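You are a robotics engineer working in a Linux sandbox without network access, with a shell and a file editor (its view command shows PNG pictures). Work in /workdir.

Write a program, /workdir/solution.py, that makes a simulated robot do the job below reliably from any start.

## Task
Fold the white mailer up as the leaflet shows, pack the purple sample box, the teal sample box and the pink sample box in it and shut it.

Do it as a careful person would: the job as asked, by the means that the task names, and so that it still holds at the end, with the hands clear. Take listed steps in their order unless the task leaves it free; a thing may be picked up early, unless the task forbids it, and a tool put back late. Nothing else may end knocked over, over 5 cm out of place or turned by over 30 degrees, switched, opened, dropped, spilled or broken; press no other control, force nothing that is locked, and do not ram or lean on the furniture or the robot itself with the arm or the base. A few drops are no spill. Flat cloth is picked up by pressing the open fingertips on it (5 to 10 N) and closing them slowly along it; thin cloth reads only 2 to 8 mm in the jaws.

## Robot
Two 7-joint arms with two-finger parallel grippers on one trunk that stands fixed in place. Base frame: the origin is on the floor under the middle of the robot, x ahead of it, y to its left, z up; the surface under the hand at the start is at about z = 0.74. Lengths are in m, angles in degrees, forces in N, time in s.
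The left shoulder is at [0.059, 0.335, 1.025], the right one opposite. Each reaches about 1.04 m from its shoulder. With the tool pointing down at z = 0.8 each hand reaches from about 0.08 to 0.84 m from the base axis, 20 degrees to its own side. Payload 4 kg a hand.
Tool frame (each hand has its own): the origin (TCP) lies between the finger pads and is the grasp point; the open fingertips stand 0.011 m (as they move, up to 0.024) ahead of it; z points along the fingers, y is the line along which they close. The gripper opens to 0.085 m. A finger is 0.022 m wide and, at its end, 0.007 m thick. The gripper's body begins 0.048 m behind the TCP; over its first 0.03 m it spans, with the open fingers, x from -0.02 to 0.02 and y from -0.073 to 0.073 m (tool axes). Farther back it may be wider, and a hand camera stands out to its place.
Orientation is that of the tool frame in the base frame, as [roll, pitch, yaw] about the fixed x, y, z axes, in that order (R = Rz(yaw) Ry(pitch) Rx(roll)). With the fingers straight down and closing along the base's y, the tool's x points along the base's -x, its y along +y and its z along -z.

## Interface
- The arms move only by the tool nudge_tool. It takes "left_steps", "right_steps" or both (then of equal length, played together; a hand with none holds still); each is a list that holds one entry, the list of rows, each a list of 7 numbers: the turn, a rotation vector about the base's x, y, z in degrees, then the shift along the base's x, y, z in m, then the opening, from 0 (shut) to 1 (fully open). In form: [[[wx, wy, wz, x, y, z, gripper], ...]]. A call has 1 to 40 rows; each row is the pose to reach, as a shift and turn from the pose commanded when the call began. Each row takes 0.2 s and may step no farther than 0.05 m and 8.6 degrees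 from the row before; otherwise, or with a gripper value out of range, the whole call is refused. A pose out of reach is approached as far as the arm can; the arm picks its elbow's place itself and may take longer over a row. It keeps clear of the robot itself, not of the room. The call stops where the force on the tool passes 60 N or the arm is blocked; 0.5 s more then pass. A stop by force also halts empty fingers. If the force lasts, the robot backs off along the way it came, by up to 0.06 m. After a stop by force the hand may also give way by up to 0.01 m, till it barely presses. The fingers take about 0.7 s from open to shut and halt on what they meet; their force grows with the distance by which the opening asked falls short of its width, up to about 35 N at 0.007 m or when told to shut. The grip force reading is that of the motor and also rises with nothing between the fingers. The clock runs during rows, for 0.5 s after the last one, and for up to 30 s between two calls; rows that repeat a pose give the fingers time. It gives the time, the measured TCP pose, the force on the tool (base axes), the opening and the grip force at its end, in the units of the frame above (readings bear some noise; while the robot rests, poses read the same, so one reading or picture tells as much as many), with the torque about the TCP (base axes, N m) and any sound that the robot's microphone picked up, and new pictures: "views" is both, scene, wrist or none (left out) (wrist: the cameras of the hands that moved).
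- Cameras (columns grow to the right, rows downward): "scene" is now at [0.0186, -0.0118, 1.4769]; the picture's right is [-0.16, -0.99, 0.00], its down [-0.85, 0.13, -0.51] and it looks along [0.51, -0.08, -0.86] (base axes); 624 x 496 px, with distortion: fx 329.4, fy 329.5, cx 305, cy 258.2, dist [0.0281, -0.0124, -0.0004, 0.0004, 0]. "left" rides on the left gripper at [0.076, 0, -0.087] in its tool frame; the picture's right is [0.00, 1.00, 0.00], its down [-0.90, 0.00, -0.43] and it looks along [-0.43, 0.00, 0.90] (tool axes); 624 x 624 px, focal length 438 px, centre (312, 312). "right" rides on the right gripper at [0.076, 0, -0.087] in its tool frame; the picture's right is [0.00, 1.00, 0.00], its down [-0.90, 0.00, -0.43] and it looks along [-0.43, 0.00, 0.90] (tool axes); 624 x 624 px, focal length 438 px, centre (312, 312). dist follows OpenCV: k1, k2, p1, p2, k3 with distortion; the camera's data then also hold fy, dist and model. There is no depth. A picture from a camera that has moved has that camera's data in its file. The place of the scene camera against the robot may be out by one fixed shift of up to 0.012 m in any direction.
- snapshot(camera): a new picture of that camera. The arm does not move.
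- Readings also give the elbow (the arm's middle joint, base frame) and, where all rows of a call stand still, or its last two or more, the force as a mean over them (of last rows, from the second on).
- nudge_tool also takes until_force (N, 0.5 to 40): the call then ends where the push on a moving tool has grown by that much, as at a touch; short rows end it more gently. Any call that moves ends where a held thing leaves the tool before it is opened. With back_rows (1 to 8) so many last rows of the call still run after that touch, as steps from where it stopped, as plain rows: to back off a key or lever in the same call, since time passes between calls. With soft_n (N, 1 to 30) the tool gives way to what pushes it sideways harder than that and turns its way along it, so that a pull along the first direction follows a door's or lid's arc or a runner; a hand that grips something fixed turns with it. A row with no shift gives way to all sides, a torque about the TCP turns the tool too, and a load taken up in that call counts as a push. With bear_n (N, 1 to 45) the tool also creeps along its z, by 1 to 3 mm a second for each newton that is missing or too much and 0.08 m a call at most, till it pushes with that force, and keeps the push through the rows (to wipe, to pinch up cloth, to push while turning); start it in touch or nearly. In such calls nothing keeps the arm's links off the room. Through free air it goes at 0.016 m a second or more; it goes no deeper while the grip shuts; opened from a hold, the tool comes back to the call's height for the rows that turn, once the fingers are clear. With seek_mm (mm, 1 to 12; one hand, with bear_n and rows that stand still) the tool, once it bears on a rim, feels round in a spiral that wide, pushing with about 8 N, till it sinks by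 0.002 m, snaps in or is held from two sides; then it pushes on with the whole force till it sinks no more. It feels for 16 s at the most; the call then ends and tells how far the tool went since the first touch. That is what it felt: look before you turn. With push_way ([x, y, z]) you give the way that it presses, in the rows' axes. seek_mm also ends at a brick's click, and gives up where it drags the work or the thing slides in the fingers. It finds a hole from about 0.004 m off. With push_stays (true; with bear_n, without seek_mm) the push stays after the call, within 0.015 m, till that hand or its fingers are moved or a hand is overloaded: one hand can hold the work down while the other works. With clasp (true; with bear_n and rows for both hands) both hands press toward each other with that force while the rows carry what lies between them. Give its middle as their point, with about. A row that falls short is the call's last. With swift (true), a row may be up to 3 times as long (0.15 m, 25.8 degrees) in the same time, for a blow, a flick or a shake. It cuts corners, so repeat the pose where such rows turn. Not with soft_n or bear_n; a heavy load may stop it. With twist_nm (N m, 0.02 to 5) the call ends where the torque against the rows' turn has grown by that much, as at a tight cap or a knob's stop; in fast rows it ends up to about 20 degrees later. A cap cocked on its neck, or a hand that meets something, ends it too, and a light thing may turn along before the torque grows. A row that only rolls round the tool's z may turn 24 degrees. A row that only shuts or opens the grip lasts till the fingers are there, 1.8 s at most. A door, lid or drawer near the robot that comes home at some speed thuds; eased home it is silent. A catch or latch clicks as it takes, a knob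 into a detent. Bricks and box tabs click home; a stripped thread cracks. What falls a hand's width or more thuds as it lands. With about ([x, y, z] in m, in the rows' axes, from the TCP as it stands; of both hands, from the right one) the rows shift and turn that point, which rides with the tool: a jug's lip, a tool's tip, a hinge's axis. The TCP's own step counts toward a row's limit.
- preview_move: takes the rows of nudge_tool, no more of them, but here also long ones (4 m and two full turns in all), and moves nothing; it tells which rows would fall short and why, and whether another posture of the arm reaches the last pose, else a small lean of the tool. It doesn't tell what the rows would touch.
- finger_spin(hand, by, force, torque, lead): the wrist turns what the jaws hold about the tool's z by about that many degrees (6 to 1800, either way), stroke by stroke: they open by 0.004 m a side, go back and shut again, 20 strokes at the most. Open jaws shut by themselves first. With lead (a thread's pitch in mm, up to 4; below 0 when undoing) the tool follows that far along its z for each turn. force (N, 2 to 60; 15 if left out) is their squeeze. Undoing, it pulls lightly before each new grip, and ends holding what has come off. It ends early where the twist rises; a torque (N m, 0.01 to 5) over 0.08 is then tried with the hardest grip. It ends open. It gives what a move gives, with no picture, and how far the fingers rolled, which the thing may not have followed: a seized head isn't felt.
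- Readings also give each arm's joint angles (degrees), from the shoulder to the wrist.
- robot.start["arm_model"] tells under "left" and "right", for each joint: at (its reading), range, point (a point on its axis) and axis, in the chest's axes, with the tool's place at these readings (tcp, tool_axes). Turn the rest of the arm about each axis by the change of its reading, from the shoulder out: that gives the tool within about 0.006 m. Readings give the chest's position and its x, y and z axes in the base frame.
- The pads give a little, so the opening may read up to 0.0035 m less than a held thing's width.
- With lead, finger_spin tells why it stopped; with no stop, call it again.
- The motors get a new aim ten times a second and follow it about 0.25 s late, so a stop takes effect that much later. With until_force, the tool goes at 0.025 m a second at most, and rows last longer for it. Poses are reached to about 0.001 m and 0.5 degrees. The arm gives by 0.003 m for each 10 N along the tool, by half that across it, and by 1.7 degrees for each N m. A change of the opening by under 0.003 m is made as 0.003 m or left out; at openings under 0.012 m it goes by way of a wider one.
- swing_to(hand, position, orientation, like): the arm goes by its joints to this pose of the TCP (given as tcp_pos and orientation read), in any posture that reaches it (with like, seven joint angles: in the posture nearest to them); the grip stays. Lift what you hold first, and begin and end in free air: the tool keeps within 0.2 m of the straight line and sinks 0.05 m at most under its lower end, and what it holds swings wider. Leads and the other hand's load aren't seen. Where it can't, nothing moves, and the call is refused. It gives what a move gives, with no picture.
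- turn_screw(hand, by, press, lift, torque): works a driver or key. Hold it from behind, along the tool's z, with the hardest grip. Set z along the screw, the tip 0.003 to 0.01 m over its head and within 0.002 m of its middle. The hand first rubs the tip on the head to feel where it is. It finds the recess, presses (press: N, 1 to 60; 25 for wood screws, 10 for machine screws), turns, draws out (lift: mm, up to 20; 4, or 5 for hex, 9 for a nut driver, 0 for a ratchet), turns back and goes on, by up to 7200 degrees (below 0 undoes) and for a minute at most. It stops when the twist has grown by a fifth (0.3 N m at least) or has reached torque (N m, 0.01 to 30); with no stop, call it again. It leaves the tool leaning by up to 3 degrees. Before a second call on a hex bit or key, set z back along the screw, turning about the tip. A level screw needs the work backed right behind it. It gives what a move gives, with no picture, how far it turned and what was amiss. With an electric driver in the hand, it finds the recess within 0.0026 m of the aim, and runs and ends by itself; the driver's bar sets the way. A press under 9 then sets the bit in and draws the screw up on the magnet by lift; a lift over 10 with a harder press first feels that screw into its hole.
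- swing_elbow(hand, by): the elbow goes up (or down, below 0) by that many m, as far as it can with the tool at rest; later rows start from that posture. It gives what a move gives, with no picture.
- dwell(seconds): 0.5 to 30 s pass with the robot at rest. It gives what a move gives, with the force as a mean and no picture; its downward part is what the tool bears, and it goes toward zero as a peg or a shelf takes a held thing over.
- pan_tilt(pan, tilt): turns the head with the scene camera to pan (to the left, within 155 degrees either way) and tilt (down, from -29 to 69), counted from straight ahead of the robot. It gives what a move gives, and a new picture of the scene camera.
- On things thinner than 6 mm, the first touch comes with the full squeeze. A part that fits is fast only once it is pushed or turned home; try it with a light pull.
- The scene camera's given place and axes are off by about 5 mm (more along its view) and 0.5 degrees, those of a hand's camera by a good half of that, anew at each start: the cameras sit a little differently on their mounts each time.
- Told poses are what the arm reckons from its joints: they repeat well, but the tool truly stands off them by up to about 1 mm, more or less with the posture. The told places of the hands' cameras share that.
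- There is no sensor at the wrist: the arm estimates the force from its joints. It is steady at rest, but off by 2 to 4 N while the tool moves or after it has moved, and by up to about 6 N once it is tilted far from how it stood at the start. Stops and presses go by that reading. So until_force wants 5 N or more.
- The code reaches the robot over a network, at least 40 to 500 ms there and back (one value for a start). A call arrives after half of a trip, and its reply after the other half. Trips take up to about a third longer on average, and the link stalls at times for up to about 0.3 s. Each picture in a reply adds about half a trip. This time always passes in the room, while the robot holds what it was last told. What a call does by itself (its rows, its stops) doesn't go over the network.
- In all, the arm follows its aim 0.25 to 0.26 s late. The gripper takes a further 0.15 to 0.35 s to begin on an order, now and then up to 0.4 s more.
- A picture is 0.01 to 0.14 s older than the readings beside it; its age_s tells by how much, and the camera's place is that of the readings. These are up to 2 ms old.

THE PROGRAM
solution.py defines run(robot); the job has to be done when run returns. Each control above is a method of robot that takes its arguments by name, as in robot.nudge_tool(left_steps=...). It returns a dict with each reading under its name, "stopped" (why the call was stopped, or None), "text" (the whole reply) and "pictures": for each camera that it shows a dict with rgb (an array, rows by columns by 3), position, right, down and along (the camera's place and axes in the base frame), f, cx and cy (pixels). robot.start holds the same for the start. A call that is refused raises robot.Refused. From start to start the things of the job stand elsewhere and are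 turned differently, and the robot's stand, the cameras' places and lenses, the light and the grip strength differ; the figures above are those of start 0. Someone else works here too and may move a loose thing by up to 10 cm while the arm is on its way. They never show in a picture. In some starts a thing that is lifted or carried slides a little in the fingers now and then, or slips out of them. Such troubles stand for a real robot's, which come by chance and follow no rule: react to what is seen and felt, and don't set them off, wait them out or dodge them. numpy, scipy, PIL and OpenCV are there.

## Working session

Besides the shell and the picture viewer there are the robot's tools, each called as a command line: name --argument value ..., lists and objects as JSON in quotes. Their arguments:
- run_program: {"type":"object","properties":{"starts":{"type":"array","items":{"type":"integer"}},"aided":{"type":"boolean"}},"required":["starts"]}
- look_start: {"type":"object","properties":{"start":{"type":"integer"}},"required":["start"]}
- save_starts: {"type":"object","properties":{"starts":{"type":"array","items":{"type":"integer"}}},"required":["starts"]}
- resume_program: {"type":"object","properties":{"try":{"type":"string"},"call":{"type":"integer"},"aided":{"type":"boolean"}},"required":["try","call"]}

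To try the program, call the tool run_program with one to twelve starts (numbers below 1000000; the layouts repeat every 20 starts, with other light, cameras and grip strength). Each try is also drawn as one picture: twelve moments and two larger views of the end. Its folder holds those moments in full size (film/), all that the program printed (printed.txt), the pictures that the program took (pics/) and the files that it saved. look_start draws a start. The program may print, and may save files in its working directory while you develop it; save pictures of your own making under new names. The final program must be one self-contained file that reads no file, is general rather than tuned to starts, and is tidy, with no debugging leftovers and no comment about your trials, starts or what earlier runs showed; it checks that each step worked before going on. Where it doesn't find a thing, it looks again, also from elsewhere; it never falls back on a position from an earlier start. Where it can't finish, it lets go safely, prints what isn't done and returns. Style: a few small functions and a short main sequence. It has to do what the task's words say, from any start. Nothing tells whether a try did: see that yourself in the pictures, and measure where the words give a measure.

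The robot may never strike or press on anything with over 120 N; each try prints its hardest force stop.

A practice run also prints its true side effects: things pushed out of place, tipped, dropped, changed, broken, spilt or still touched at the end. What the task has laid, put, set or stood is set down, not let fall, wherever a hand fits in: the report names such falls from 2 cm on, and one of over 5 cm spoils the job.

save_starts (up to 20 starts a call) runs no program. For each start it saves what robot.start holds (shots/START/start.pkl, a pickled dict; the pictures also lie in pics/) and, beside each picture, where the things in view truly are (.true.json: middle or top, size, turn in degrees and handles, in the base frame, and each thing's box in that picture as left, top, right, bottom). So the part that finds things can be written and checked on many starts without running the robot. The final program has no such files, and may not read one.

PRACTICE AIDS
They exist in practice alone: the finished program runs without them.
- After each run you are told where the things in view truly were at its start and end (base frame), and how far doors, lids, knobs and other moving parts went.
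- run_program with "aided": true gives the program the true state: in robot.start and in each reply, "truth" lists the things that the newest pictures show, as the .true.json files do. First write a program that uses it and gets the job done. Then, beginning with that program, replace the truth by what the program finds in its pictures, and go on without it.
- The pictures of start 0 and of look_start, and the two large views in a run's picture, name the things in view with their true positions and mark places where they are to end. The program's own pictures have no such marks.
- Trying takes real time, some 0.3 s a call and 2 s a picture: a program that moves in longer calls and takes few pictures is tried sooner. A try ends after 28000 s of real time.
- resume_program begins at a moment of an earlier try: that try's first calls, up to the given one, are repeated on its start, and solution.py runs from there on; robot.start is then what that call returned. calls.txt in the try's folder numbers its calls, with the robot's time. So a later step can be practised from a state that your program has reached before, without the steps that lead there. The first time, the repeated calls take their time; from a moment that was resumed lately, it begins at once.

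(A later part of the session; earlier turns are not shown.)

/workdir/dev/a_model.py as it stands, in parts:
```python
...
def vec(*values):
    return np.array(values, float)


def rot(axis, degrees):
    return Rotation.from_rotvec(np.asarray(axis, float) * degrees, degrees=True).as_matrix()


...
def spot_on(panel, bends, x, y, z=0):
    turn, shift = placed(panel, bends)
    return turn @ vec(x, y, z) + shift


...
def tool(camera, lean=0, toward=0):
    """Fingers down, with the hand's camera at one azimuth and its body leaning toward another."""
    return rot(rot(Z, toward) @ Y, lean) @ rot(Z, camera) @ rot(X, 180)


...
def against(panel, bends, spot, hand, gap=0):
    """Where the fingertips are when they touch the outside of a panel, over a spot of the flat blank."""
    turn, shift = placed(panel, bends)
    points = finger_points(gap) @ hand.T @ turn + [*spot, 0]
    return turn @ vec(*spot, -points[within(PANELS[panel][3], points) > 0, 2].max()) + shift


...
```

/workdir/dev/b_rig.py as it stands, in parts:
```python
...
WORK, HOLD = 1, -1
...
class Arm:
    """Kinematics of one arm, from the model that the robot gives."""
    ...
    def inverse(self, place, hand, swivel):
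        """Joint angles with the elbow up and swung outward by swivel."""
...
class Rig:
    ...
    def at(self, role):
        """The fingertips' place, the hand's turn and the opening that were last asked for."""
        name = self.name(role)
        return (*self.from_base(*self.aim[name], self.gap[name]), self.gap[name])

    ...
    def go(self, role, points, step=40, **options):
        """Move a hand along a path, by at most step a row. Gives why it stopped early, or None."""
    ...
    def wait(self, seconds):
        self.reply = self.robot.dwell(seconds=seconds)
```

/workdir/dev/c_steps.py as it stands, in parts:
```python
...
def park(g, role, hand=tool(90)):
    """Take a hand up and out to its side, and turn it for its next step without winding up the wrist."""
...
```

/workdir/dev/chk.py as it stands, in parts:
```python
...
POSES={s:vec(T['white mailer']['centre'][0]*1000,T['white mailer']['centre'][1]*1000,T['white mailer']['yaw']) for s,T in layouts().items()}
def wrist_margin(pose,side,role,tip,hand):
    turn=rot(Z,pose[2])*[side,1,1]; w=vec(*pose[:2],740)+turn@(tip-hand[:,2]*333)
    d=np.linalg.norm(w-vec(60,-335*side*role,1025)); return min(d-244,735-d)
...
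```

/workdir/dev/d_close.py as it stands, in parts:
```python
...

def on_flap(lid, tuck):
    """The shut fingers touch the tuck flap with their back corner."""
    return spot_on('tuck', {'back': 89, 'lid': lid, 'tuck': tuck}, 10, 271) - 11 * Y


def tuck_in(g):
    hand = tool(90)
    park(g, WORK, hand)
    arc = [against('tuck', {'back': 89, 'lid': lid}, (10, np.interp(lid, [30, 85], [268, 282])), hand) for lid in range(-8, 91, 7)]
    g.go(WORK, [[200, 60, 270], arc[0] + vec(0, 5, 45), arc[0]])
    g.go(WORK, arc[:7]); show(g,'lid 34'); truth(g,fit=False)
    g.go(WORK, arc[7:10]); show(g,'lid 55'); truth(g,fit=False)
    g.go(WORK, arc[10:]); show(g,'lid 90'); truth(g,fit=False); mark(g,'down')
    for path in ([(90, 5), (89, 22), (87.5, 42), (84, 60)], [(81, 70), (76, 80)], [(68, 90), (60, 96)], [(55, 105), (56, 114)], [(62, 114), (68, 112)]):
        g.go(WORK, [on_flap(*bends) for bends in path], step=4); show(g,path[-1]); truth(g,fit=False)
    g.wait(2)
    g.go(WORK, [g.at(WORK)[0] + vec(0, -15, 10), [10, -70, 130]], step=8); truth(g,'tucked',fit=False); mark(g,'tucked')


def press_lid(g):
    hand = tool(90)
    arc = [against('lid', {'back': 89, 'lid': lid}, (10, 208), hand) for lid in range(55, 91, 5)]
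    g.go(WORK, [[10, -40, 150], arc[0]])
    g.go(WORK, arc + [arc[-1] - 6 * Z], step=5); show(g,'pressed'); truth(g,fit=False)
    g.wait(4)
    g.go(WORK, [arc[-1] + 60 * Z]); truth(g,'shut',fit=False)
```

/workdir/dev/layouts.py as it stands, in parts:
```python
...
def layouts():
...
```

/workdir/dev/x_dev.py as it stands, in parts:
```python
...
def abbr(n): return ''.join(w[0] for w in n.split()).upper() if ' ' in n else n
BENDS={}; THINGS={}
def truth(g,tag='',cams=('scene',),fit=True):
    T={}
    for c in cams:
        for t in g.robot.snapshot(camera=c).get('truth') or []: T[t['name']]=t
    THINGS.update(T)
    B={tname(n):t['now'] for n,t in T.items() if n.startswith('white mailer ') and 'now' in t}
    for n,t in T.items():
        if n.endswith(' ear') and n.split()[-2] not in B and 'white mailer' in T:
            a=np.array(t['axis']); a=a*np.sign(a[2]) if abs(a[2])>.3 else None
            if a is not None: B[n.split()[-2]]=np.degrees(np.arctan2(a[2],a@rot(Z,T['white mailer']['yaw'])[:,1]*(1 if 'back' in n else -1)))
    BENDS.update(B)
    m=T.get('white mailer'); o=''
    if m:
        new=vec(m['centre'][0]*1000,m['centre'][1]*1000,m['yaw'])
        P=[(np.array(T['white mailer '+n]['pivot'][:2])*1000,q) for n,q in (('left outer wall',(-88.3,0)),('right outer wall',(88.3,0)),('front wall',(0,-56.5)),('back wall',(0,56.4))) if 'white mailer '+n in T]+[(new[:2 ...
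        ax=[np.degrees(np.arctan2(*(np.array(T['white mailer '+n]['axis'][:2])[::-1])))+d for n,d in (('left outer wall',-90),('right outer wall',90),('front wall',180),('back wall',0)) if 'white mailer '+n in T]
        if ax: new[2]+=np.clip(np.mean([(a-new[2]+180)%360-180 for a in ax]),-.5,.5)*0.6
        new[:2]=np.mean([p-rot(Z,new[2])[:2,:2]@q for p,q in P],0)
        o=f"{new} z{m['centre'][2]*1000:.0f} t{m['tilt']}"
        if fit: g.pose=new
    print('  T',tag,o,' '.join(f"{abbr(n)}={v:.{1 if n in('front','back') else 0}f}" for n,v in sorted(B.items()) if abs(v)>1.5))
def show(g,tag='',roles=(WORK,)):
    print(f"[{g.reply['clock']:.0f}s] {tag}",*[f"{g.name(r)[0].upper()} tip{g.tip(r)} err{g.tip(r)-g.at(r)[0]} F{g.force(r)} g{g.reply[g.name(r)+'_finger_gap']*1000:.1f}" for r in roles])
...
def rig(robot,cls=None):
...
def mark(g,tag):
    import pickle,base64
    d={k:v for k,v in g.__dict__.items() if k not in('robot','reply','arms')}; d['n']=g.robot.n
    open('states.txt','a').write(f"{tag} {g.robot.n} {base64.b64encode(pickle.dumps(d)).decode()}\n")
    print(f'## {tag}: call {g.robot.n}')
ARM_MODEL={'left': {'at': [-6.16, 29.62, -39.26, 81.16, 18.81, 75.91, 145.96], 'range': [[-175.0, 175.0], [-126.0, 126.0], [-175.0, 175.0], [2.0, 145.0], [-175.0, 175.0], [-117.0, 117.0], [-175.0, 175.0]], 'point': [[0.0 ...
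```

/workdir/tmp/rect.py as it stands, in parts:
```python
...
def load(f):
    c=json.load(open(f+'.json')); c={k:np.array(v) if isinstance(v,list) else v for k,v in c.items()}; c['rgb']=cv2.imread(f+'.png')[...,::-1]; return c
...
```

resume_program --try "046_start19" --call 249 --aided true

```text
start 19: the program ran to its end; ended at 564 s after 83 calls; force stops 0; side effects: none; picture: runs/047_start19/film.png
truly, at the start (base frame, m): white mailer middle [0.503, 0.064, 0.741], turned -90.0 degrees; purple sample box middle [0.577, 0.346, 0.748], turned -86.0 degrees; white mailer inside top [0.507, 0.064, 0.743], turned -90.0 degrees; teal sample box middle [0.703, 0.358, 0.748], turned 169.0 degrees; pink sample box middle [0.738, -0.131, 0.748], turned 98.0 degrees; white mailer right front ear middle [0.415, -0.045, 0.741], turned to -0.0 degrees (shut 90.0, open 0.0); white mailer right outer wall middle [0.502, -0.056, 0.741], turned to -0.0 degrees (shut 90.0, open 0.0); white mailer right wall top middle [0.501, -0.091, 0.741], turned to 0.0 degrees (shut 90.0, open 0.0); white mailer right inner wall middle [0.501, -0.125, 0.741], turned to 0.0 degrees (shut 90.0, open 0.0); white mailer front wall middle [0.415, 0.065, 0.741], turned to 0.0 degrees (shut 90.0, open 0.0); white mailer right back ear middle [0.588, -0.046, 0.741], turned to 0.0 degrees (shut 90.0, open 0.0); roller bush middle [0.65, 0.57, 0.745], turned -90.0 degrees; white mailer back wall middle [0.591, 0.064, 0.741], turned to -0.0 degrees (shut 90.0, open 0.0); pinch roller middle [0.73, 0.53, 0.751], turned -90.0 degrees; roller bush middle [0.65, 0.63, 0.745], turned -90.0 degrees; white mailer left inner wall middle [0.504, 0.253, 0.741], turned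 to 0.0 degrees (shut 90.0, open 0.0)
truly, at the end (base frame, m): white mailer middle [0.524, 0.066, 0.741], turned -92.0 degrees; purple sample box middle [0.577, 0.346, 0.748], turned -86.0 degrees; white mailer inside top [0.528, 0.066, 0.743], turned -92.0 degrees; teal sample box middle [0.703, 0.358, 0.748], turned 169.0 degrees; pink sample box middle [0.738, -0.131, 0.748], turned 98.0 degrees; white mailer left wall top middle [0.527, 0.151, 0.804], turned to 92.7 degrees (shut 90.0, open 0.0); white mailer left lid wing middle [0.523, 0.14, 0.817], turned to 98.0 degrees (shut 90.0, open 0.0); white mailer right wall top middle [0.521, -0.019, 0.804], turned to 92.3 degrees (shut 90.0, open 0.0); white mailer right lid wing middle [0.518, -0.007, 0.817], turned to 98.3 degrees (shut 90.0, open 0.0); white mailer left outer wall middle [0.527, 0.155, 0.773], turned to 89.6 degrees (shut 90.0, open 0.0); white mailer right outer wall middle [0.521, -0.022, 0.773], turned to 89.6 degrees (shut 90.0, open 0.0); white mailer left inner wall middle [0.526, 0.147, 0.773], turned to 86.6 degrees (shut 90.0, open 0.0); white mailer right inner wall middle [0.521, -0.015, 0.773], turned to 87.1 degrees (shut 90.0, open 0.0); white mailer tuck flap middle [0.462, 0.068, 0.875], turned to 15.7 degrees (shut 90.0, open 0.0); white mailer lid middle [0.534, 0.066, 0.835], turned to 54.6 degrees (shut 90.0, open 0.0); white mailer front wall middle [0.468, 0.068, 0.773], turned to 90.6 degrees (shut 90.0, open 0.0)
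truly, parts that move: white mailer right front ear turns from 90 (shut) to 0 (open) degrees: -0 at the start, -0 to 90 on the way, 90 at the end; white mailer right outer wall turns from 90 (shut) to 0 (open) degrees: -0 at the start, -0 to 90.4 on the way, 89.6 at the end; white mailer right wall top turns from 90 (shut) to 0 (open) degrees: 0 at the start, 0 to 92.8 on the way, 92.3 at the end; white mailer right inner wall turns from 90 (shut) to 0 (open) degrees: 0 at the start, 0 to 87.1 on the way, 87.1 at the end; white mailer front wall turns from 90 (shut) to 0 (open) degrees: 0 at the start, 0 to 91.2 on the way, 90.6 at the end; white mailer right back ear turns from 90 (shut) to 0 (open) degrees: 0 at the start, 0 to 89.5 on the way, 89.5 at the end; white mailer back wall turns from 90 (shut) to 0 (open) degrees: -0 at the start, -0 to 91.2 on the way, 91.1 at the end; white mailer left inner wall turns from 90 (shut) to 0 (open) degrees: 0 at the start, 0 to 110.3 on the way, 86.6 at the end
7 LO=90 LT=93 LW=98 lid=-6 RBE=90 RI=87 RO=90 RT=92 RW=170
  T wing [519.8  65.  -94. ] z743 t1 back=89.2 front=89.5 LI=87 LO=90 LT=93 LW=98 RI=87 RO=90 RT=92 RW=99
## wing1: call 298
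[510s] lid 34 R tip[  9.8 -14.7 195.6] err[-0.2  0.  -0.1] F[-2.2  1.3  1.3] g0.0
  T  [519.4  65.  -94. ] z743 t1 back=91.2 front=89.5 LI=87 LO=90 LT=93 LW=98 lid=30 RI=87 RO=90 RT=92 RW=98 tuck=4
[511s] lid 55 R tip[  9.5 -62.3 161.9] err[-0.5  0.6 -0.1] F[-1.   0.1  1.9] g0.0
  T  [519.4  65.  -94. ] z742 t1 back=91.2 front=89.5 LI=87 LO=90 LT=93 LW=98 lid=51 RI=87 RO=90 RT=92 RW=98 tuck=4
[513s] lid 90 R tip[  10.1 -104.9   68.5] err[ 0.1 -0.2 -0.4] F[-2.  -2.   1.5] g0.0
  T  [519.4  65.  -94. ] z742 t0 back=91.2 front=89.5 LI=87 LO=90 LT=93 LW=98 lid=87 RI=87 RO=90 RT=92 RW=98 tuck=3
## down: call 306
[516s] (84, 60) R tip[  9.9 -92.6  44.9] err[-0.1 -4.1 -0.6] F[-0.  -6.6  5.3] g0.0
  T  [521.6  66.  -92.9] z741 t0 back=91.2 front=91.2 LI=87 LO=90 LT=93 LW=98 lid=87 RI=87 RO=90 RT=92 RW=98 tuck=42
[518s] (76, 80) R tip[  9.  -81.9  55.5] err[-1.  -3.6 -0.2] F[-2.3 -4.6  1.5] g0.0
  T  [523.8  66.  -91.8] z741 t0 back=90.8 front=91.2 LI=87 LO=90 LT=93 LW=98 lid=87 RI=87 RO=90 RT=92 RW=98 tuck=34
[520s] (60, 96) R tip[ 10.1 -65.6  83.5] err[ 0.1  0.7 -0.3] F[-1.6 -3.5  1.5] g0.0
  T  [523.8  66.  -91.8] z741 t0 back=90.5 front=90.8 LI=87 LO=90 LT=93 LW=98 lid=80 RI=87 RO=90 RT=92 RW=98 tuck=20
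[522s] (56, 114) R tip[  9.9 -51.9  86.4] err[-0.1  0.7 -0.3] F[-0.7 -1.3 -0.6] g0.0
  T  [523.8  66.  -91.8] z741 t0 back=90.6 front=90.7 LI=87 LO=90 LT=93 LW=98 lid=78 RI=87 RO=90 RT=92 RW=98 tuck=19
[525s] (68, 112) R tip[  9.8 -55.4  67.8] err[-0.2  1.1  2.2] F[0.4 1.  3.5] g0.0
  T  [523.8  66.  -91.8] z741 t0 back=91.2 front=90.6 LI=87 LO=90 LT=93 LW=98 lid=88 RI=87 RO=90 RT=92 RW=98 tuck=17
  T tucked [523.8  66.  -91.8] z741 t0 back=91.2 front=90.6 LI=87 LO=90 LT=93 LW=98 lid=59 RI=87 RO=90 RT=92 RW=98 tuck=17
## tucked: call 319
[537s] pressed R tip[  9.6 -31.3  67.4] err[-0.4 -0.6  5.6] F[-0.1  0.1  6.6] g0.0
  T  [523.8  66.  -91.8] z741 t0 back=91.2 front=90.6 LI=87 LO=90 LT=93 LW=98 lid=88 RI=87 RO=90 RT=92 RW=98 tuck=16
  T shut [524.   66.  -91.8] z741 t0 back=91.1 front=90.6 LI=87 LO=90 LT=93 LW=98 lid=56 RI=87 RO=90 RT=92 RW=98 tuck=16
   ! 326 nudge_tool stopped in row 3 (left hand): the held thing left the tool; the commanded pose is now the measured one
  T end [523.9  66.  -91.8] z741 t0 front=90.6 LI=87 LO=90 LT=93 LW=98 lid=55 RI=87 RO=90 RT=92 RW=98 tuck=16
```

```bash
cd /workdir; head -32 runs/047_start19/printed.txt | cut -c1-200 | sed 's/LI=8. LO=90 LT=9. //; s/RI=8. RO=90 RT=9. //'
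```

```text
  T start [514.9  65.6 -92.7] z741 t0 front=89.2 RI=87 RO=90 RT=93
[442s] steady R tip[-91.4 -19.6  62.6] err[ 1.6  0.4 12.6] F[-2.7 -5.5 21.5] g41.6
  T steady [514.8  65.5 -92.7] z741 t0 back=89.2 front=89.2 LI=86 LT=93 RI=87 RO=90 RT=93
[450s] wing 45 L tip[119.6  32.1 115.1] err[ 0.1 -0.4  0.5] F[ 2.4  0.3 -0.4] g0.0
  T  [513.2  67.  -91.1] z742 t0 back=91.1 front=89.4 LW=34 lid=6 RFE=90 RW=-3
[452s] wing 95 L tip[ 87.1  14.  118.6] err[ 0.9 -0.4  0.1] F[ 4.3  1.  -1.1] g0.0
  T  [512.7  67.  -91.1] z744 t1 front=89.5 LW=93 lid=5 RFE=90 RI=87 RO=90 RT=93
[454s] wing 135 L tip[ 55.5  24.6 122.3] err[ 0.9 -0.9  0.3] F[ 2.7 -1.  -0.8] g0.0
  T  [516.1  68.1 -92.7] z746 t3 front=89.4 LW=134 lid=-2 RFE=90 RI=87 RO=90 RT=93
[457s] wing 170 L tip[ 35.9  51.1 119.2] err[ 0.8 -1.   0.2] F[ 2.5 -2.2 -1.8] g0.0
  T  [517.1  68.3 -92.9] z745 t2 back=88.6 front=89.4 LBE=90 LI=87 LT=93 LW=169 lid=-5 RI=87 RO=90 RT=93
  T wing [517.6  68.  -92.9] z742 t1 back=89.1 front=89.4 LI=87 LT=93 LW=98 RI=87 RO=90 RT=93
## wing-1: call 273
   ! 274 nudge_tool stopped in row 3 (right hand): the held thing left the tool; the commanded pose is now the measured one
[477s] steady L tip[-92.8 -19.8  62.2] err[ 0.2  0.2 12.2] F[-2.2 -4.8 22.7] g41.6
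  T steady [518.4  67.  -93.3] z742 t0 back=89.2 front=89.4 LW=98 RI=87 RO=90 RT=93
[484s] wing 45 R tip[121.   32.5 115.2] err[ 1.5 -0.   0.6] F[1.1 1.6 1.7] g0.0
  T  [516.4  66.  -94.7] z742 t0 back=91.2 front=89.5 LFE=90 LW=98 lid=9 RW=28
[487s] wing 95 R tip[ 87.3  14.8 118.6] err[1.1 0.5 0.1] F[1.8 0.6 1.9] g0.0
  T  [516.1  66.  -95.1] z745 t2 front=89.5 LFE=90 LW=98 lid=6 RW=88
[489s] wing 135 R tip[ 55.3  24.3 121.7] err[ 0.7 -1.2 -0.4] F[ 1.4 -0.2 -0.1] g0.0
  T  [518.   65.6 -94. ] z748 t4 back=90.3 front=89.5 LFE=90 LW=98 lid=-2 RW=133
[491s] wing 170 R tip[ 35.2  51.8 119.4] err[ 0.1 -0.4  0.4] F[ 1.8 -3.9 -1. ] g0.0
  T  [519.  65. -94.] z745 t3 back=88.2 front=89.5 LW=98 lid=-6 RBE=90 RW=170
  T wing [519.8  65.  -94. ] z743 t1 back=89.2 front=89.5 LW=98 RW=99
## wing1: call 298
[510s] lid 34 R tip[  9.8 -14.7 195.6] err[-0.2  0.  -0.1] F[-2.2  1.3  1.3] g0.0
  T  [519.4  65.  -94. ] z743 t1 back=91.2 front=89.5 LW=98 lid=30 RW=98 tuck=4
[511s] lid 55 R tip[  9.5 -62.3 161.9] err[-0.5  0.6 -0.1] F[-1.   0.1  1.9] g0.0
  T  [519.4  65.  -94. ] z742 t1 back=91.2 front=89.5 LW=98 lid=51 RW=98 tuck=4
[513s] lid 90 R tip[  10.1 -104.9   68.5] err[ 0.1 -0.2 -0.4] F[-2.  -2.   1.5] g0.0
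  T  [519.4  65.  -94. ] z742 t0 back=91.2 front=89.5 LW=98 lid=87 RW=98 tuck=3
```

```bash
cd /workdir; python3 - <<'EOF'
s=open('dev/d_close.py').read()
i=s.index('def on_flap'); j=s.index('def press_lid')
s=s[:i]+'''def on_flap(lid, tuck):
    """The fingertips bear on the tuck flap: on its edge while it points up, later with a corner on its face."""
    bends = {'back': 89, 'lid': lid, 'tuck': tuck}
    if lid + tuck < 90:
        return spot_on('tuck', bends, 0, 288) + 3 * Y
    return spot_on('tuck', bends, 0, 274) - 11 * Y


def tuck_in(g):
    hand = tool(90)
    park(g, WORK, hand)
    top = on_flap(0, 0)
    g.go(WORK, [[200, 40, 270], top + 35 * Z, top + 6 * Z])
    for d in (0,2,4):
        g.go(WORK, [top - d * Z], step=3); show(g,f'edge {d}')
    truth(g,fit=False)
    for path, depth in (([(4,2),(8, 5)],4),([(9,15),(10, 25)],4),([(11,40),(12, 60)],2),([(14,76),(20, 88)],1),([(35,100),(48, 108)],1),([(54,112),(58, 114)],0),([(63,113),(68,112)],0)):
        g.go(WORK, [on_flap(*bends) - depth * Z for bends in path], step=4); show(g,path[-1]); truth(g,fit=False)
    g.wait(2)
    g.go(WORK, [g.at(WORK)[0] + vec(0, -15, 10), [10, -70, 130]], step=8); truth(g,'tucked',fit=False); mark(g,'tucked')


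'''+s[j:]
open('dev/d_close.py','w').write(s)
s=open('dev/x_dev.py').read()
s=s.replace("for n,v in sorted(B.items()) if abs(v)>1.5))","for n,v in sorted(B.items()) if abs(v)>1.5 and not (QUIET and n.split()[-1] in('ear','outer','top','inner') and abs(v-90)<5)))").replace("BENDS={};","QUIET=False; BENDS={};")
open('dev/x_dev.py','w').write(s)
EOF
cat > dev/e.py <<'EOF'
QUIET=True
def run(robot):
    g=rig(robot)
    tuck_in(g); press_lid(g); park(g,HOLD); park(g,WORK); g.wait(10); truth(g,'end',cams=('scene','left','right'))
EOF
dev/res 047 wing1; dev/mk dev/e.py
```

```text
wing1 298
```

resume_program --try "047_start19" --call 298 --aided true

```text
start 19: the program ran to its end; ended at 570 s after 37 calls; force stops 0; side effects: none; picture: runs/048_start19/film.png
truly, at the start (base frame, m): white mailer middle [0.503, 0.064, 0.741], turned -90.0 degrees; purple sample box middle [0.577, 0.346, 0.748], turned -86.0 degrees; white mailer inside top [0.507, 0.064, 0.743], turned -90.0 degrees; teal sample box middle [0.703, 0.358, 0.748], turned 169.0 degrees; pink sample box middle [0.738, -0.131, 0.748], turned 98.0 degrees; white mailer right front ear middle [0.415, -0.045, 0.741], turned to -0.0 degrees (shut 90.0, open 0.0); white mailer right outer wall middle [0.502, -0.056, 0.741], turned to -0.0 degrees (shut 90.0, open 0.0); white mailer right wall top middle [0.501, -0.091, 0.741], turned to 0.0 degrees (shut 90.0, open 0.0); white mailer right inner wall middle [0.501, -0.125, 0.741], turned to 0.0 degrees (shut 90.0, open 0.0); white mailer front wall middle [0.415, 0.065, 0.741], turned to 0.0 degrees (shut 90.0, open 0.0); white mailer right back ear middle [0.588, -0.046, 0.741], turned to 0.0 degrees (shut 90.0, open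 0.0); roller bush middle [0.65, 0.57, 0.745], turned -90.0 degrees; white mailer back wall middle [0.591, 0.064, 0.741], turned to -0.0 degrees (shut 90.0, open 0.0); pinch roller middle [0.73, 0.53, 0.751], turned -90.0 degrees; roller bush middle [0.65, 0.63, 0.745], turned -90.0 degrees; white mailer left inner wall middle [0.504, 0.253, 0.741], turned to 0.0 degrees (shut 90.0, open 0.0)
truly, at the end (base frame, m): white mailer middle [0.546, 0.068, 0.741], turned -85.0 degrees; purple sample box middle [0.577, 0.346, 0.748], turned -86.0 degrees; white mailer inside top [0.55, 0.068, 0.743], turned -85.0 degrees; teal sample box middle [0.703, 0.358, 0.748], turned 169.0 degrees; pink sample box middle [0.738, -0.131, 0.748], turned 98.0 degrees; white mailer left lid wing middle [0.557, 0.143, 0.849], turned to 98.0 degrees (shut 90.0, open 0.0); white mailer right lid wing middle [0.569, -0.004, 0.849], turned to 98.4 degrees (shut 90.0, open 0.0); white mailer left wall top middle [0.538, 0.153, 0.804], turned to 92.6 degrees (shut 90.0, open 0.0); white mailer right wall top middle [0.553, -0.017, 0.804], turned to 92.2 degrees (shut 90.0, open 0.0); white mailer left outer wall middle [0.538, 0.156, 0.773], turned to 89.6 degrees (shut 90.0, open 0.0); white mailer right outer wall middle [0.553, -0.021, 0.773], turned to 89.6 degrees (shut 90.0, open 0.0); white mailer tuck flap middle [0.539, 0.067, 0.91], turned to 65.4 degrees (shut 90.0, open 0.0); white mailer left inner wall middle [0.539, 0.149, 0.773], turned to 86.7 degrees (shut 90.0, open 0.0); white mailer left back ear middle [0.57, 0.155, 0.772], turned to 89.5 degrees (shut 90.0, open 0.0); white mailer right inner wall middle [0.553, -0.013, 0.773], turned to 87.2 degrees (shut 90.0, open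 0.0); white mailer lid middle [0.585, 0.071, 0.856], turned to 20.0 degrees (shut 90.0, open 0.0)
truly, parts that move: white mailer right front ear turns from 90 (shut) to 0 (open) degrees: -0 at the start, -0 to -0 on the way, -0 at the end; white mailer right outer wall turns from 90 (shut) to 0 (open) degrees: -0 at the start, -0 to 90.4 on the way, 89.6 at the end; white mailer right wall top turns from 90 (shut) to 0 (open) degrees: 0 at the start, 0 to 92.8 on the way, 92.2 at the end; white mailer right inner wall turns from 90 (shut) to 0 (open) degrees: 0 at the start, 0 to 87.2 on the way, 87.2 at the end; white mailer front wall turns from 90 (shut) to 0 (open) degrees: 0 at the start, 0 to 89.6 on the way, 89.6 at the end; white mailer right back ear turns from 90 (shut) to 0 (open) degrees: 0 at the start, 0 to 0 on the way, 0 at the end; white mailer back wall turns from 90 (shut) to 0 (open) degrees: -0 at the start, -0 to 91.2 on the way, 89.4 at the end; white mailer left inner wall turns from 90 (shut) to 0 (open) degrees: 0 at the start, 0 to 86.7 on the way, 86.7 at the end
  T start [519.8  65.  -94. ] z743 t1 back=89.2 front=89.5 LW=98 RW=99
[510s] edge 0 R tip[  0.9  65.1 232.6] err[ 0.9  0.1 -0.3] F[-0.1 -1.7  0.7] g0.0
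[511s] edge 2 R tip[  0.5  65.9 232.2] err[0.5 0.9 1.3] F[ 0.2 -1.6  2.7] g0.0
[512s] edge 4 R tip[  1.2  66.  231.6] err[1.2 1.  2.7] F[ 0.8 -0.5  5.6] g0.0
  T  [519.8  65.  -94. ] z743 t1 back=89.3 front=89.5 LW=98 RW=99
[514s] (8, 5) R tip[  1.3  37.3 230.2] err[1.3 0.9 3. ] F[1.1 0.5 4. ] g0.0
  T  [520.   65.2 -94. ] z742 t1 back=90.4 front=89.5 LW=98 lid=7 RW=99 tuck=2
[517s] (10, 25) R tip[  2.   13.3 224.3] err[2.  1.5 5.9] F[ 1.5 -2.6  7.8] g0.0
  T  [520.   65.2 -94. ] z742 t0 back=90.7 front=89.5 LW=98 lid=14 RW=98 tuck=6
[520s] (12, 60) R tip[  1.5 -15.2 192.1] err[1.5 0.3 1.4] F[-0.5  0.2  3.5] g0.0
  T  [520.4  65.6 -93.7] z742 t1 back=90.0 front=89.5 LW=98 lid=12 RW=98 tuck=58
[523s] (20, 88) R tip[  1.5 -32.3 156.6] err[1.5 0.1 1.1] F[0.7 0.6 2.3] g0.0
  T  [520.4  65.6 -93.7] z742 t0 back=91.2 front=89.5 LW=98 lid=19 RW=98 tuck=87
[527s] (48, 108) R tip[  0.6 -54.3  98.6] err[ 0.6 -0.5  0.2] F[-0.5 -3.7  3.7] g0.0
  T  [520.6  65.6 -93.7] z741 t0 back=91.2 front=89.5 LW=98 lid=47 RW=98 tuck=109
[529s] (58, 114) R tip[  0.6 -54.1  80.2] err[ 0.6 -0.3 -0.1] F[-1.4 -2.5  0.7] g0.0
  T  [520.6  65.6 -93.7] z741 t0 back=90.7 front=89.6 LW=98 lid=29 RW=98 tuck=104
[531s] (68, 112) R tip[  0.5 -56.2  62.6] err[ 0.5  0.4 -0. ] F[-2.8 -1.2  1.3] g0.0
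  T  [520.6  65.6 -93.3] z741 t0 back=90.3 front=89.6 LW=98 lid=30 RW=98 tuck=100
  T tucked [520.8  65.6 -93.3] z742 t0 back=90.3 front=89.6 LW=98 lid=23 RW=98 tuck=62
## tucked: call 322
   ! 324 nudge_tool stopped in row 16 (left hand): the held thing left the tool; the commanded pose is now the measured one
[544s] pressed R tip[  9.  -30.9  62.2] err[-1.  -0.2  0.4] F[-0.3 -0.9 -0.2] g0.0
  T  [545.8  68.  -84.9] z741 t0 back=89.2 front=89.6 LW=98 lid=20 RW=98 tuck=65
  T shut [545.8  68.  -84.9] z741 t0 back=89.3 front=89.6 LW=98 lid=20 RW=98 tuck=65
  T end [545.8  68.  -84.9] z741 t0 back=89.4 front=89.6 LW=98 lid=20 RW=98 tuck=65
```

```bash
cd /workdir; cat > dev/e.py <<'EOF'
QUIET=True
def face(lid,tuck,s=270): return spot_on('tuck', {'back': 90.5, 'lid': lid, 'tuck': tuck}, 0, s) - 11 * Y
def run(robot):
    g=rig(robot)
    g.go(WORK,[[0,-110,130],[0,-110,200],face(23,62)+25*Z,face(23,62)+3*Z])
    for path in ([(28,70),(40,80),(55,82)],[(68,80),(78,76)],'wait',[(68,88),(60,96)],[(56,103),(55,108)],[(60,109)],[(65,109)],[(70,106)]):
        if path=='wait': g.wait(4); continue
        g.go(WORK,[face(*b) for b in path],step=5); show(g,path[-1]); truth(g,fit=False)
    mark(g,'in')
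    g.go(WORK, [g.at(WORK)[0] + vec(0, -15, 3), [0, -80, 130]], step=8); truth(g,'tucked',fit=False); mark(g,'tucked')
    if BENDS['lid']>60:
        arc = [against('lid', {'back': 90, 'lid': lid}, (0, 208), tool(90)) for lid in range(60, 91, 5)]
        g.go(WORK, [[0, -60, 150], arc[0]+10*Z])
        g.go(WORK, arc + [arc[-1] - 6 * Z], step=5); show(g,'pressed'); truth(g,fit=False)
        g.wait(4)
        g.go(WORK, [arc[-1] + 60 * Z]); truth(g,'shut',fit=False)
        park(g,HOLD); park(g,WORK); g.wait(10); truth(g,'end',cams=('scene','left','right'))
EOF
dev/res 048 tucked; dev/mk dev/e.py
```

```text
tucked 322
```

resume_program --try "048_start19" --call 322 --aided true

```text
start 19: the program ran to its end; ended at 565 s after 19 calls; force stops 0; side effects: mailer left side is still touched; mailer left roll is still touched; picture: runs/049_start19/film.png
truly, at the start (base frame, m): white mailer middle [0.503, 0.064, 0.741], turned -90.0 degrees; purple sample box middle [0.577, 0.346, 0.748], turned -86.0 degrees; white mailer inside top [0.507, 0.064, 0.743], turned -90.0 degrees; teal sample box middle [0.703, 0.358, 0.748], turned 169.0 degrees; pink sample box middle [0.738, -0.131, 0.748], turned 98.0 degrees; white mailer right front ear middle [0.415, -0.045, 0.741], turned to -0.0 degrees (shut 90.0, open 0.0); white mailer right outer wall middle [0.502, -0.056, 0.741], turned to -0.0 degrees (shut 90.0, open 0.0); white mailer right wall top middle [0.501, -0.091, 0.741], turned to 0.0 degrees (shut 90.0, open 0.0); white mailer right inner wall middle [0.501, -0.125, 0.741], turned to 0.0 degrees (shut 90.0, open 0.0); white mailer front wall middle [0.415, 0.065, 0.741], turned to 0.0 degrees (shut 90.0, open 0.0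); white mailer right back ear middle [0.588, -0.046, 0.741], turned to 0.0 degrees (shut 90.0, open 0.0); roller bush middle [0.65, 0.57, 0.745], turned -90.0 degrees; white mailer back wall middle [0.591, 0.064, 0.741], turned to -0.0 degrees (shut 90.0, open 0.0); pinch roller middle [0.73, 0.53, 0.751], turned -90.0 degrees; roller bush middle [0.65, 0.63, 0.745], turned -90.0 degrees; white mailer left inner wall middle [0.504, 0.253, 0.741], turned to 0.0 degrees (shut 90.0, open 0.0)
truly, at the end (base frame, m): white mailer middle [0.521, 0.066, 0.742], turned -93.0 degrees; purple sample box middle [0.577, 0.346, 0.748], turned -86.0 degrees; white mailer inside top [0.525, 0.065, 0.743], turned -93.0 degrees; pink sample box middle [0.738, -0.131, 0.748], turned 98.0 degrees; white mailer left wall top middle [0.526, 0.151, 0.804], turned to 92.7 degrees (shut 90.0, open 0.0); white mailer left lid wing middle [0.541, 0.138, 0.847], turned to 98.0 degrees (shut 90.0, open 0.0); white mailer left outer wall middle [0.526, 0.154, 0.773], turned to 89.6 degrees (shut 90.0, open 0.0); white mailer left inner wall middle [0.526, 0.147, 0.773], turned to 86.6 degrees (shut 90.0, open 0.0); white mailer tuck flap middle [0.509, 0.066, 0.909], turned to 61.5 degrees (shut 90.0, open 0.0); white mailer front wall middle [0.465, 0.069, 0.773], turned to 89.6 degrees (shut 90.0, open 0.0); white mailer lid middle [0.558, 0.063, 0.856], turned to 22.7 degrees (shut 90.0, open 0.0); white mailer right lid wing middle [0.532, -0.009, 0.847], turned to 98.4 degrees (shut 90.0, open 0.0); white mailer back wall middle [0.578, 0.062, 0.773], turned to 89.4 degrees (shut 90.0, open 0.0); white mailer right wall top middle [0.516, -0.019, 0.805], turned to 92.2 degrees (shut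 90.0, open 0.0); white mailer right front ear middle [0.485, -0.018, 0.772], turned to 89.5 degrees (shut 90.0, open 0.0); white mailer right inner wall middle [0.517, -0.016, 0.773], turned to 87.2 degrees (shut 90.0, open 0.0)
truly, parts that move: white mailer right front ear turns from 90 (shut) to 0 (open) degrees: -0 at the start, -0 to 89.5 on the way, 89.5 at the end; white mailer right outer wall turns from 90 (shut) to 0 (open) degrees: -0 at the start, -0 to 89.6 on the way, 89.6 at the end; white mailer right wall top turns from 90 (shut) to 0 (open) degrees: 0 at the start, 0 to 92.5 on the way, 92.2 at the end; white mailer right inner wall turns from 90 (shut) to 0 (open) degrees: 0 at the start, 0 to 87.2 on the way, 87.2 at the end; white mailer front wall turns from 90 (shut) to 0 (open) degrees: 0 at the start, 0 to 89.6 on the way, 89.6 at the end; white mailer right back ear turns from 90 (shut) to 0 (open) degrees: 0 at the start, 0 to 0 on the way, 0 at the end; white mailer back wall turns from 90 (shut) to 0 (open) degrees: -0 at the start, -0 to 91.2 on the way, 89.4 at the end; white mailer left inner wall turns from 90 (shut) to 0 (open) degrees: 0 at the start, 0 to 86.6 on the way, 86.6 at the end
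  T start [520.8  65.7 -93.3] z742 t0 back=90.3 front=89.6 LW=98 lid=23 RW=98 tuck=62
[545s] (55, 82) R tip[  0.  -74.7  96.9] err[ 0.  -0.6 -0.7] F[-2.  -1.6  1.8] g0.0
  T  [521.   65.6 -93.3] z741 t0 back=90.9 front=89.6 LW=98 lid=49 RW=98 tuck=88
[548s] (78, 76) R tip[ -1.3 -80.9  53.1] err[-1.3  0.5  2.8] F[-2.1 -2.9  7.4] g0.0
  T  [521.   65.6 -93.3] z741 t0 back=89.1 front=89.6 LW=98 lid=29 RW=98 tuck=62
[555s] (60, 96) R tip[  0.2 -67.6  81.6] err[ 0.2  0.5 -0.1] F[-2.4  0.7 -1.8] g0.0
  T  [521.2  65.6 -93.3] z742 t0 back=89.2 front=89.6 LW=98 lid=27 RW=98 tuck=62
[557s] (55, 108) R tip[  0.1 -59.3  87.1] err[ 0.1 -0.9 -0.9] F[-2.1 -0.  -0.3] g0.0
  T  [521.2  65.6 -93.3] z742 t0 back=89.2 front=89.6 LW=98 lid=23 RW=98 tuck=62
[558s] (60, 109) R tip[  0.4 -59.4  78.4] err[ 0.4 -0.1 -0.3] F[-1.5 -0.1  1.9] g0.0
  T  [521.2  65.6 -93.3] z742 t0 back=89.3 front=89.6 LW=98 lid=23 RW=98 tuck=62
[560s] (65, 109) R tip[  0.2 -60.2  68.7] err[ 0.2  0.  -0.9] F[-1.9  1.   0.1] g0.0
  T  [521.2  65.6 -93.3] z742 t0 back=89.3 front=89.6 LW=98 lid=23 RW=98 tuck=62
[561s] (70, 106) R tip[ -0.6 -62.4  60.2] err[-0.6 -0.  -0.3] F[0.5 0.  1.4] g0.0
  T  [521.2  65.6 -93.3] z742 t0 back=89.3 front=89.6 LW=98 lid=23 RW=98 tuck=62
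## in: call 339
  T tucked [521.3  65.7 -93.3] z742 t0 back=89.4 front=89.6 LW=98 lid=23 RW=98 tuck=62
## tucked: call 341
```

```bash
cd /workdir; cat > dev/e.py <<'EOF'
QUIET=True
def face(lid,tuck,s=268): return spot_on('tuck', {'back': 90, 'lid': lid, 'tuck': tuck}, 0, s) - 11 * Y
def onlid(lid): return against('lid', {'back': 90, 'lid': lid}, (0, np.interp(lid,[20,80],[212,208])), tool(90))
def run(robot):
    g=rig(robot)
    g.go(WORK,[[0,-110,130],[0,-110,210],onlid(5)+45*Z,onlid(5)]+[onlid(l) for l in range(10,86,5)]); show(g,'lid down'); truth(g,fit=False)
    g.wait(4)
    g.go(WORK,[onlid(l) for l in range(80,44,-5)]+[onlid(45)+15*Z]); truth(g,'lid creased',fit=False); mark(g,'lid')
    l,t=BENDS['lid'],BENDS['tuck']
    g.go(WORK,[face(l,t)+45*Z,face(l,t)+5*Z])
    for path in ([(l,t),(60,72)],[(61,84),(59,96)],[(56,103),(55,109)],[(60,110)],[(65,110)],[(70,106)]):
        g.go(WORK,[face(*b) for b in path],step=5); show(g,path[-1]); truth(g,fit=False)
    mark(g,'in')
    g.go(WORK, [g.at(WORK)[0] + vec(0, -15, 3), [0, -80, 130]], step=8); truth(g,'tucked',fit=False); mark(g,'tucked')
    if BENDS['tuck']>95:
        arc = [onlid(l) for l in range(60, 91, 5)]
        g.go(WORK, [[0, -60, 150], arc[0]+10*Z])
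        g.go(WORK, arc + [arc[-1] - 6 * Z], step=5); show(g,'pressed'); truth(g,fit=False)
        g.wait(4)
        g.go(WORK, [arc[-1] + 60 * Z]); truth(g,'shut',fit=False)
        park(g,HOLD); park(g,WORK); g.wait(10); truth(g,'end',cams=('scene','left','right'))
EOF
dev/res 048 tucked; dev/mk dev/e.py
```

```text
tucked 322
```

resume_program --try "048_start19" --call 322 --aided true

```text
start 19: the program ran to its end; ended at 598 s after 34 calls; force stops 0; side effects: none; picture: runs/050_start19/film.png
truly, at the start (base frame, m): white mailer middle [0.503, 0.064, 0.741], turned -90.0 degrees; purple sample box middle [0.577, 0.346, 0.748], turned -86.0 degrees; white mailer inside top [0.507, 0.064, 0.743], turned -90.0 degrees; teal sample box middle [0.703, 0.358, 0.748], turned 169.0 degrees; pink sample box middle [0.738, -0.131, 0.748], turned 98.0 degrees; white mailer right front ear middle [0.415, -0.045, 0.741], turned to -0.0 degrees (shut 90.0, open 0.0); white mailer right outer wall middle [0.502, -0.056, 0.741], turned to -0.0 degrees (shut 90.0, open 0.0); white mailer right wall top middle [0.501, -0.091, 0.741], turned to 0.0 degrees (shut 90.0, open 0.0); white mailer right inner wall middle [0.501, -0.125, 0.741], turned to 0.0 degrees (shut 90.0, open 0.0); white mailer front wall middle [0.415, 0.065, 0.741], turned to 0.0 degrees (shut 90.0, open 0.0); white mailer right back ear middle [0.588, -0.046, 0.741], turned to 0.0 degrees (shut 90.0, open 0.0); roller bush middle [0.65, 0.57, 0.745], turned -90.0 degrees; white mailer back wall middle [0.591, 0.064, 0.741], turned to -0.0 degrees (shut 90.0, open 0.0); pinch roller middle [0.73, 0.53, 0.751], turned -90.0 degrees; roller bush middle [0.65, 0.63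, 0.745], turned -90.0 degrees; white mailer left inner wall middle [0.504, 0.253, 0.741], turned to 0.0 degrees (shut 90.0, open 0.0)
truly, at the end (base frame, m): purple sample box middle [0.577, 0.346, 0.748], turned -86.0 degrees; teal sample box middle [0.703, 0.358, 0.748], turned 169.0 degrees; pink sample box middle [0.738, -0.131, 0.748], turned 98.0 degrees; white mailer right wall top middle [0.517, -0.02, 0.804], turned to 92.1 degrees (shut 90.0, open 0.0); white mailer left wall top middle [0.526, 0.151, 0.804], turned to 92.7 degrees (shut 90.0, open 0.0); white mailer right outer wall middle [0.516, -0.023, 0.773], turned to 89.6 degrees (shut 90.0, open 0.0); white mailer left outer wall middle [0.527, 0.154, 0.773], turned to 89.6 degrees (shut 90.0, open 0.0); white mailer right inner wall middle [0.517, -0.016, 0.773], turned to 87.2 degrees (shut 90.0, open 0.0); white mailer left inner wall middle [0.526, 0.147, 0.773], turned to 86.6 degrees (shut 90.0, open 0.0); white mailer right lid wing middle [0.518, -0.008, 0.779], turned to 98.4 degrees (shut 90.0, open 0.0); white mailer left lid wing middle [0.527, 0.139, 0.779], turned to 98.0 degrees (shut 90.0, open 0.0); white mailer lid middle [0.522, 0.065, 0.802], turned to 91.5 degrees (shut 90.0, open 0.0); white mailer front wall middle [0.465, 0.069, 0.773], turned to 89.5 degrees (shut 90.0, open 0.0); white mailer back wall middle [0.577, 0.062, 0.773], turned to 90.9 degrees (shut 90.0, open 0.0); teal box middle [0.64, -0.42, 0.758], turned -90.0 degrees; roller bush middle [0.65, 0.57, 0.745], turned -90.0 degrees
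truly, parts that move: white mailer right front ear turns from 90 (shut) to 0 (open) degrees: -0 at the start, -0 to 89.5 on the way, 89.5 at the end; white mailer right outer wall turns from 90 (shut) to 0 (open) degrees: -0 at the start, -0 to 89.6 on the way, 89.6 at the end; white mailer right wall top turns from 90 (shut) to 0 (open) degrees: 0 at the start, 0 to 92.3 on the way, 92.1 at the end; white mailer right inner wall turns from 90 (shut) to 0 (open) degrees: 0 at the start, 0 to 87.2 on the way, 87.2 at the end; white mailer front wall turns from 90 (shut) to 0 (open) degrees: 0 at the start, 0 to 89.6 on the way, 89.5 at the end; white mailer right back ear turns from 90 (shut) to 0 (open) degrees: 0 at the start, 0 to 0 on the way, 0 at the end; white mailer back wall turns from 90 (shut) to 0 (open) degrees: -0 at the start, -0 to 91.2 on the way, 90.9 at the end; white mailer left inner wall turns from 90 (shut) to 0 (open) degrees: 0 at the start, 0 to 86.6 on the way, 86.6 at the end
  T start [520.8  65.7 -93.3] z742 t0 back=90.3 front=89.6 LW=98 lid=23 RW=98 tuck=62
[544s] lid down R tip[  0.3 -30.8  75.5] err[0.3 0.6 0.8] F[-2.1 -0.3  1.6] g0.0
  T  [520.6  65.6 -93.7] z741 t0 back=91.2 front=89.6 LW=98 lid=83 tuck=61
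  T lid creased [521.   65.4 -93.3] z742 t0 back=91.1 front=89.6 LW=98 lid=50 tuck=61
## lid: call 328
[555s] (60, 72) R tip[  1.  -79.   94.6] err[1.  0.3 0.1] F[-1.8  0.7  0.5] g0.0
  T  [521.   65.4 -93.3] z741 t0 back=91.0 front=89.6 LW=98 lid=60 tuck=71
[557s] (59, 96) R tip[  0.7 -66.6  86.8] err[ 0.7 -0.4  0.3] F[-0.2 -1.4  1.1] g0.0
  T  [521.   65.4 -93.3] z741 t0 back=89.8 front=89.6 LW=98 lid=60 tuck=93
[558s] (55, 109) R tip[  0.8 -57.3  91. ] err[ 0.8 -0.8  0.4] F[-0.2 -3.6  0.4] g0.0
  T  [521.2  65.4 -93.3] z742 t0 back=89.0 front=89.6 LW=98 lid=57 tuck=104
[560s] (60, 110) R tip[  0.9 -57.9  81.3] err[ 0.9 -0.2 -0.1] F[-1.2 -2.8  0.9] g0.0
  T  [521.2  65.4 -93.3] z742 t0 back=89.0 front=89.6 LW=98 lid=62 tuck=107
[561s] (65, 110) R tip[  1.  -58.8  72.5] err[ 1.  -0.1  0.1] F[ 1.8 -3.1  1.8] g0.0
  T  [521.2  65.4 -93.3] z742 t0 back=89.0 front=89.6 LW=98 lid=67 tuck=106
[562s] (70, 106) R tip[  0.5 -62.3  63.7] err[ 0.5 -0.7  0.2] F[-0.4 -0.9 -0.6] g0.0
  T  [521.4  65.4 -93.3] z742 t0 back=89.0 front=89.6 LW=98 lid=72 tuck=102
## in: call 341
  T tucked [521.4  65.4 -93.3] z742 t0 back=89.0 front=89.6 LW=98 lid=72 tuck=101
## tucked: call 343
[571s] pressed R tip[  0.3 -32.5  62.2] err[ 0.3 -0.6  2.1] F[-0.5 -1.8  7.1] g0.0
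  T  [521.4  65.4 -93.3] z741 t0 back=90.9 front=89.5 LW=98 lid=92 tuck=88
  T shut [521.6  65.4 -93.3] z742 t0 back=90.9 front=89.5 LW=98 lid=92 tuck=88
   ! 350 nudge_tool stopped in row 3 (left hand): the held thing left the tool; the commanded pose is now the measured one
  T end [521.6  65.4 -93.3] z741 t0 back=90.9 front=89.5 LW=98 lid=92 RW=98 tuck=88
```

```bash
cd /workdir; cat dev/layouts.py | head -20; dev/py <<'EOF'
from chk import *
L=layouts()
arms={n:Arm(ARM_MODEL[n],[0,0,1.0248]) for n in('left','right')}
for s,T in L.items():
    p=POSES[s]; o=f"{s:2d} {p}"
    for c in('purple','teal','pink'):
        t=T.get(c+' sample box')
        if t:
            q=rot(Z,-p[2])[:2,:2]@(np.array(t['centre'][:2])*1000-p[:2]); o+=f" {c[:2]}({q[0]:.0f},{q[1]:.0f},{(t['yaw']-p[2]+90)%180-90:.0f})"
    for side,n in((1,'right'),(-1,'left')):
        turn=rot(Z,p[2])*[side,1,1]; tip=vec(*p[:2],740)+turn@vec(0,15,12); hand=turn@tool(270,15,270)*[1,side,1]
        o+=f" {n[0]} j7 "+str([int(arms[n].inverse(tip-hand[:,2]*20,hand,sw)[6]) for sw in(5,25,50)])+f" m{wrist_margin(p,side,1,vec(0,15,12),tool(270,15,270)):.0f}"
    print(o)
EOF
```

```text
import json,glob,numpy as np
def layouts():
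    L={}
    for s in range(20):
        T={}
        for f in glob.glob(f'/workdir/shots/{s}/pics/*.true.json'):
            d=json.load(open(f)); d=d if isinstance(d,list) else d['things']
            for t in d: T[t['name']]=t
        L[s]=T
    return L
if __name__=='__main__':
    for s,T in layouts().items():
        m=T.get('white mailer')
        if not m: print(s,'no mailer',list(T)); continue
        a=np.radians(m['yaw']); R=np.array([[np.cos(a),np.sin(a)],[-np.sin(a),np.cos(a)]])
        o=''
        for n in ('purple','teal','pink'):
            t=T.get(n+' sample box')
            o+=f" {n} "+(str((R@(np.array(t['centre'][:2])-m['centre'][:2])*1000).round().astype(int).tolist())+f" {(t['yaw']-m['yaw']+90)%180-90:.0f}" if t else '-')
        print(s,m['centre'][:2],m['yaw'],o)
 0 [ 348.   -3. -114.] pu(-295,97,79) te(-210,168,56) pi(185,209,32) r j7 [66, 51, 39] m183 l j7 [105, 85, 77] m140
 1 [356. -96. -65.] pu(-249,148,-8) te(-186,305,-8) pi(197,158,86) r j7 [71, 73, 75] m72 l j7 [70, 57, 45] m217
 2 [563.   8. -74.] pu(-152,287,-30) te(-212,201,-90) pi(287,17,-60) r j7 [146, 127, 113] m191 l j7 [107, 92, 81] m177
 3 [409. -47. -96.] pu(-289,-56,-33) te(-207,157,-59) pi(197,130,-79) r j7 [88, 71, 61] m165 l j7 [104, 87, 75] m225
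 4 [350. -37. -66.] pu(-212,214,15) te(-166,326,44) pi(268,151,-10) r j7 [96, 80, 75] m110 l j7 [68, 53, 41] m218
 5 [415. -44. -98.] pu(-267,74,25) te(-145,282,10) pi(187,105,13) r j7 [88, 71, 61] m173 l j7 [108, 89, 78] m225
 6 [336. -92. -73.] pu(-232,250,-52) te(-82,355,0) pi(195,161,8) r j7 [61, 61, 62] m64 l j7 [74, 59, 47] m239
 7 [333.  95. -98.] pu(-189,174,-75) te(-340,144,-80) pi(214,134,-74) r j7 [81, 66, 54] m243 l j7 [59, 55, 54] m66
 8 [331. -73. -77.] pu(-233,136,18) te(-147,293,-39) pi(167,265,-8) r j7 [67, 61, 59] m78 l j7 [75, 60, 48] m228
 9 [320.  41. -96.] pu(-247,154,-59) te(-306,250,83) pi(225,136,9) r j7 [77, 61, 50] m186 l j7 [71, 59, 53] m103
10 [385. -58. -66.] pu(-259,166,37) te(-86,338,3) pi(264,107,-42) r j7 [110, 89, 83] m119 l j7 [74, 59, 47] m237
11 [ 472. -162.  -71.] pu(-285,199,-1) te(-141,322,51) pi(199,209,60) r j7 [149, 112, 101] m135 l j7 [91, 80, 71] m109
12 [410. 168. -69.] pu(-216,158,-45) te(-173,284,-17) pi(254,138,1) r j7 [124, 109, 96] m178 l j7 [69, 56, 49] m102
13 [ 433.   80. -118.] pu(-286,-17,84) te(-228,148,74) pi(131,327,-35) r j7 [77, 64, 53] m188 l j7 [144, 110, 99] m140
14 [ 486.   56. -102.] pu(-225,146,-35) te(-149,264,-35) pi(229,130,-5) r j7 [99, 84, 73] m193 l j7 [129, 106, 93] m202
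15 [419. 101. -80.] pu(-341,157,1) te(-255,181,81) pi(203,153,-26) r j7 [112, 95, 83] m220 l j7 [84, 68, 59] m139
16 [325.  30. -89.] pu(-272,71,-63) te(-203,172,-1) pi(179,194,48) r j7 [82, 66, 55] m171 l j7 [72, 58, 49] m122
17 [375.  71. -85.] pu(-263,129,-20) te(-235,215,23) pi(169,215,-63) r j7 [98, 81, 69] m227 l j7 [77, 62, 54] m123
18 [312.  56. -94.] pu(-219,152,29) te(-265,286,-61) pi(186,241,72) r j7 [78, 62, 51] m194 l j7 [64, 54, 48] m88
19 [503.  64. -90.] pu(-282,74,4) te(-294,200,79) pi(195,235,8) r j7 [114, 98, 87] m187 l j7 [117, 97, 85] m219
```

```bash
cd /workdir; python3 - <<'EOF'
import pickle,numpy as np,cv2
ims=[]
for s in (2,4,6,10,11,13):
    d=pickle.load(open(f'shots/{s}/start.pkl','rb')); im=d['pictures']['scene']['rgb'][20:370,90:540]
    im=cv2.resize(im,None,fx=1.3,fy=1.3,interpolation=cv2.INTER_CUBIC).copy(); cv2.putText(im,str(s),(5,25),0,.8,(255,0,0),2); ims.append(im)
M=np.vstack([np.hstack(ims[:3]),np.hstack(ims[3:])]); cv2.imwrite('tmp/m.png',M[...,::-1]); print(M.shape, d['pictures']['scene'].keys())
EOF
```

```text
(910, 1755, 3) dict_keys(['position', 'right', 'down', 'along', 'f', 'cx', 'cy', 'fy', 'dist', 'model', 'age_s', 'rgb'])
```

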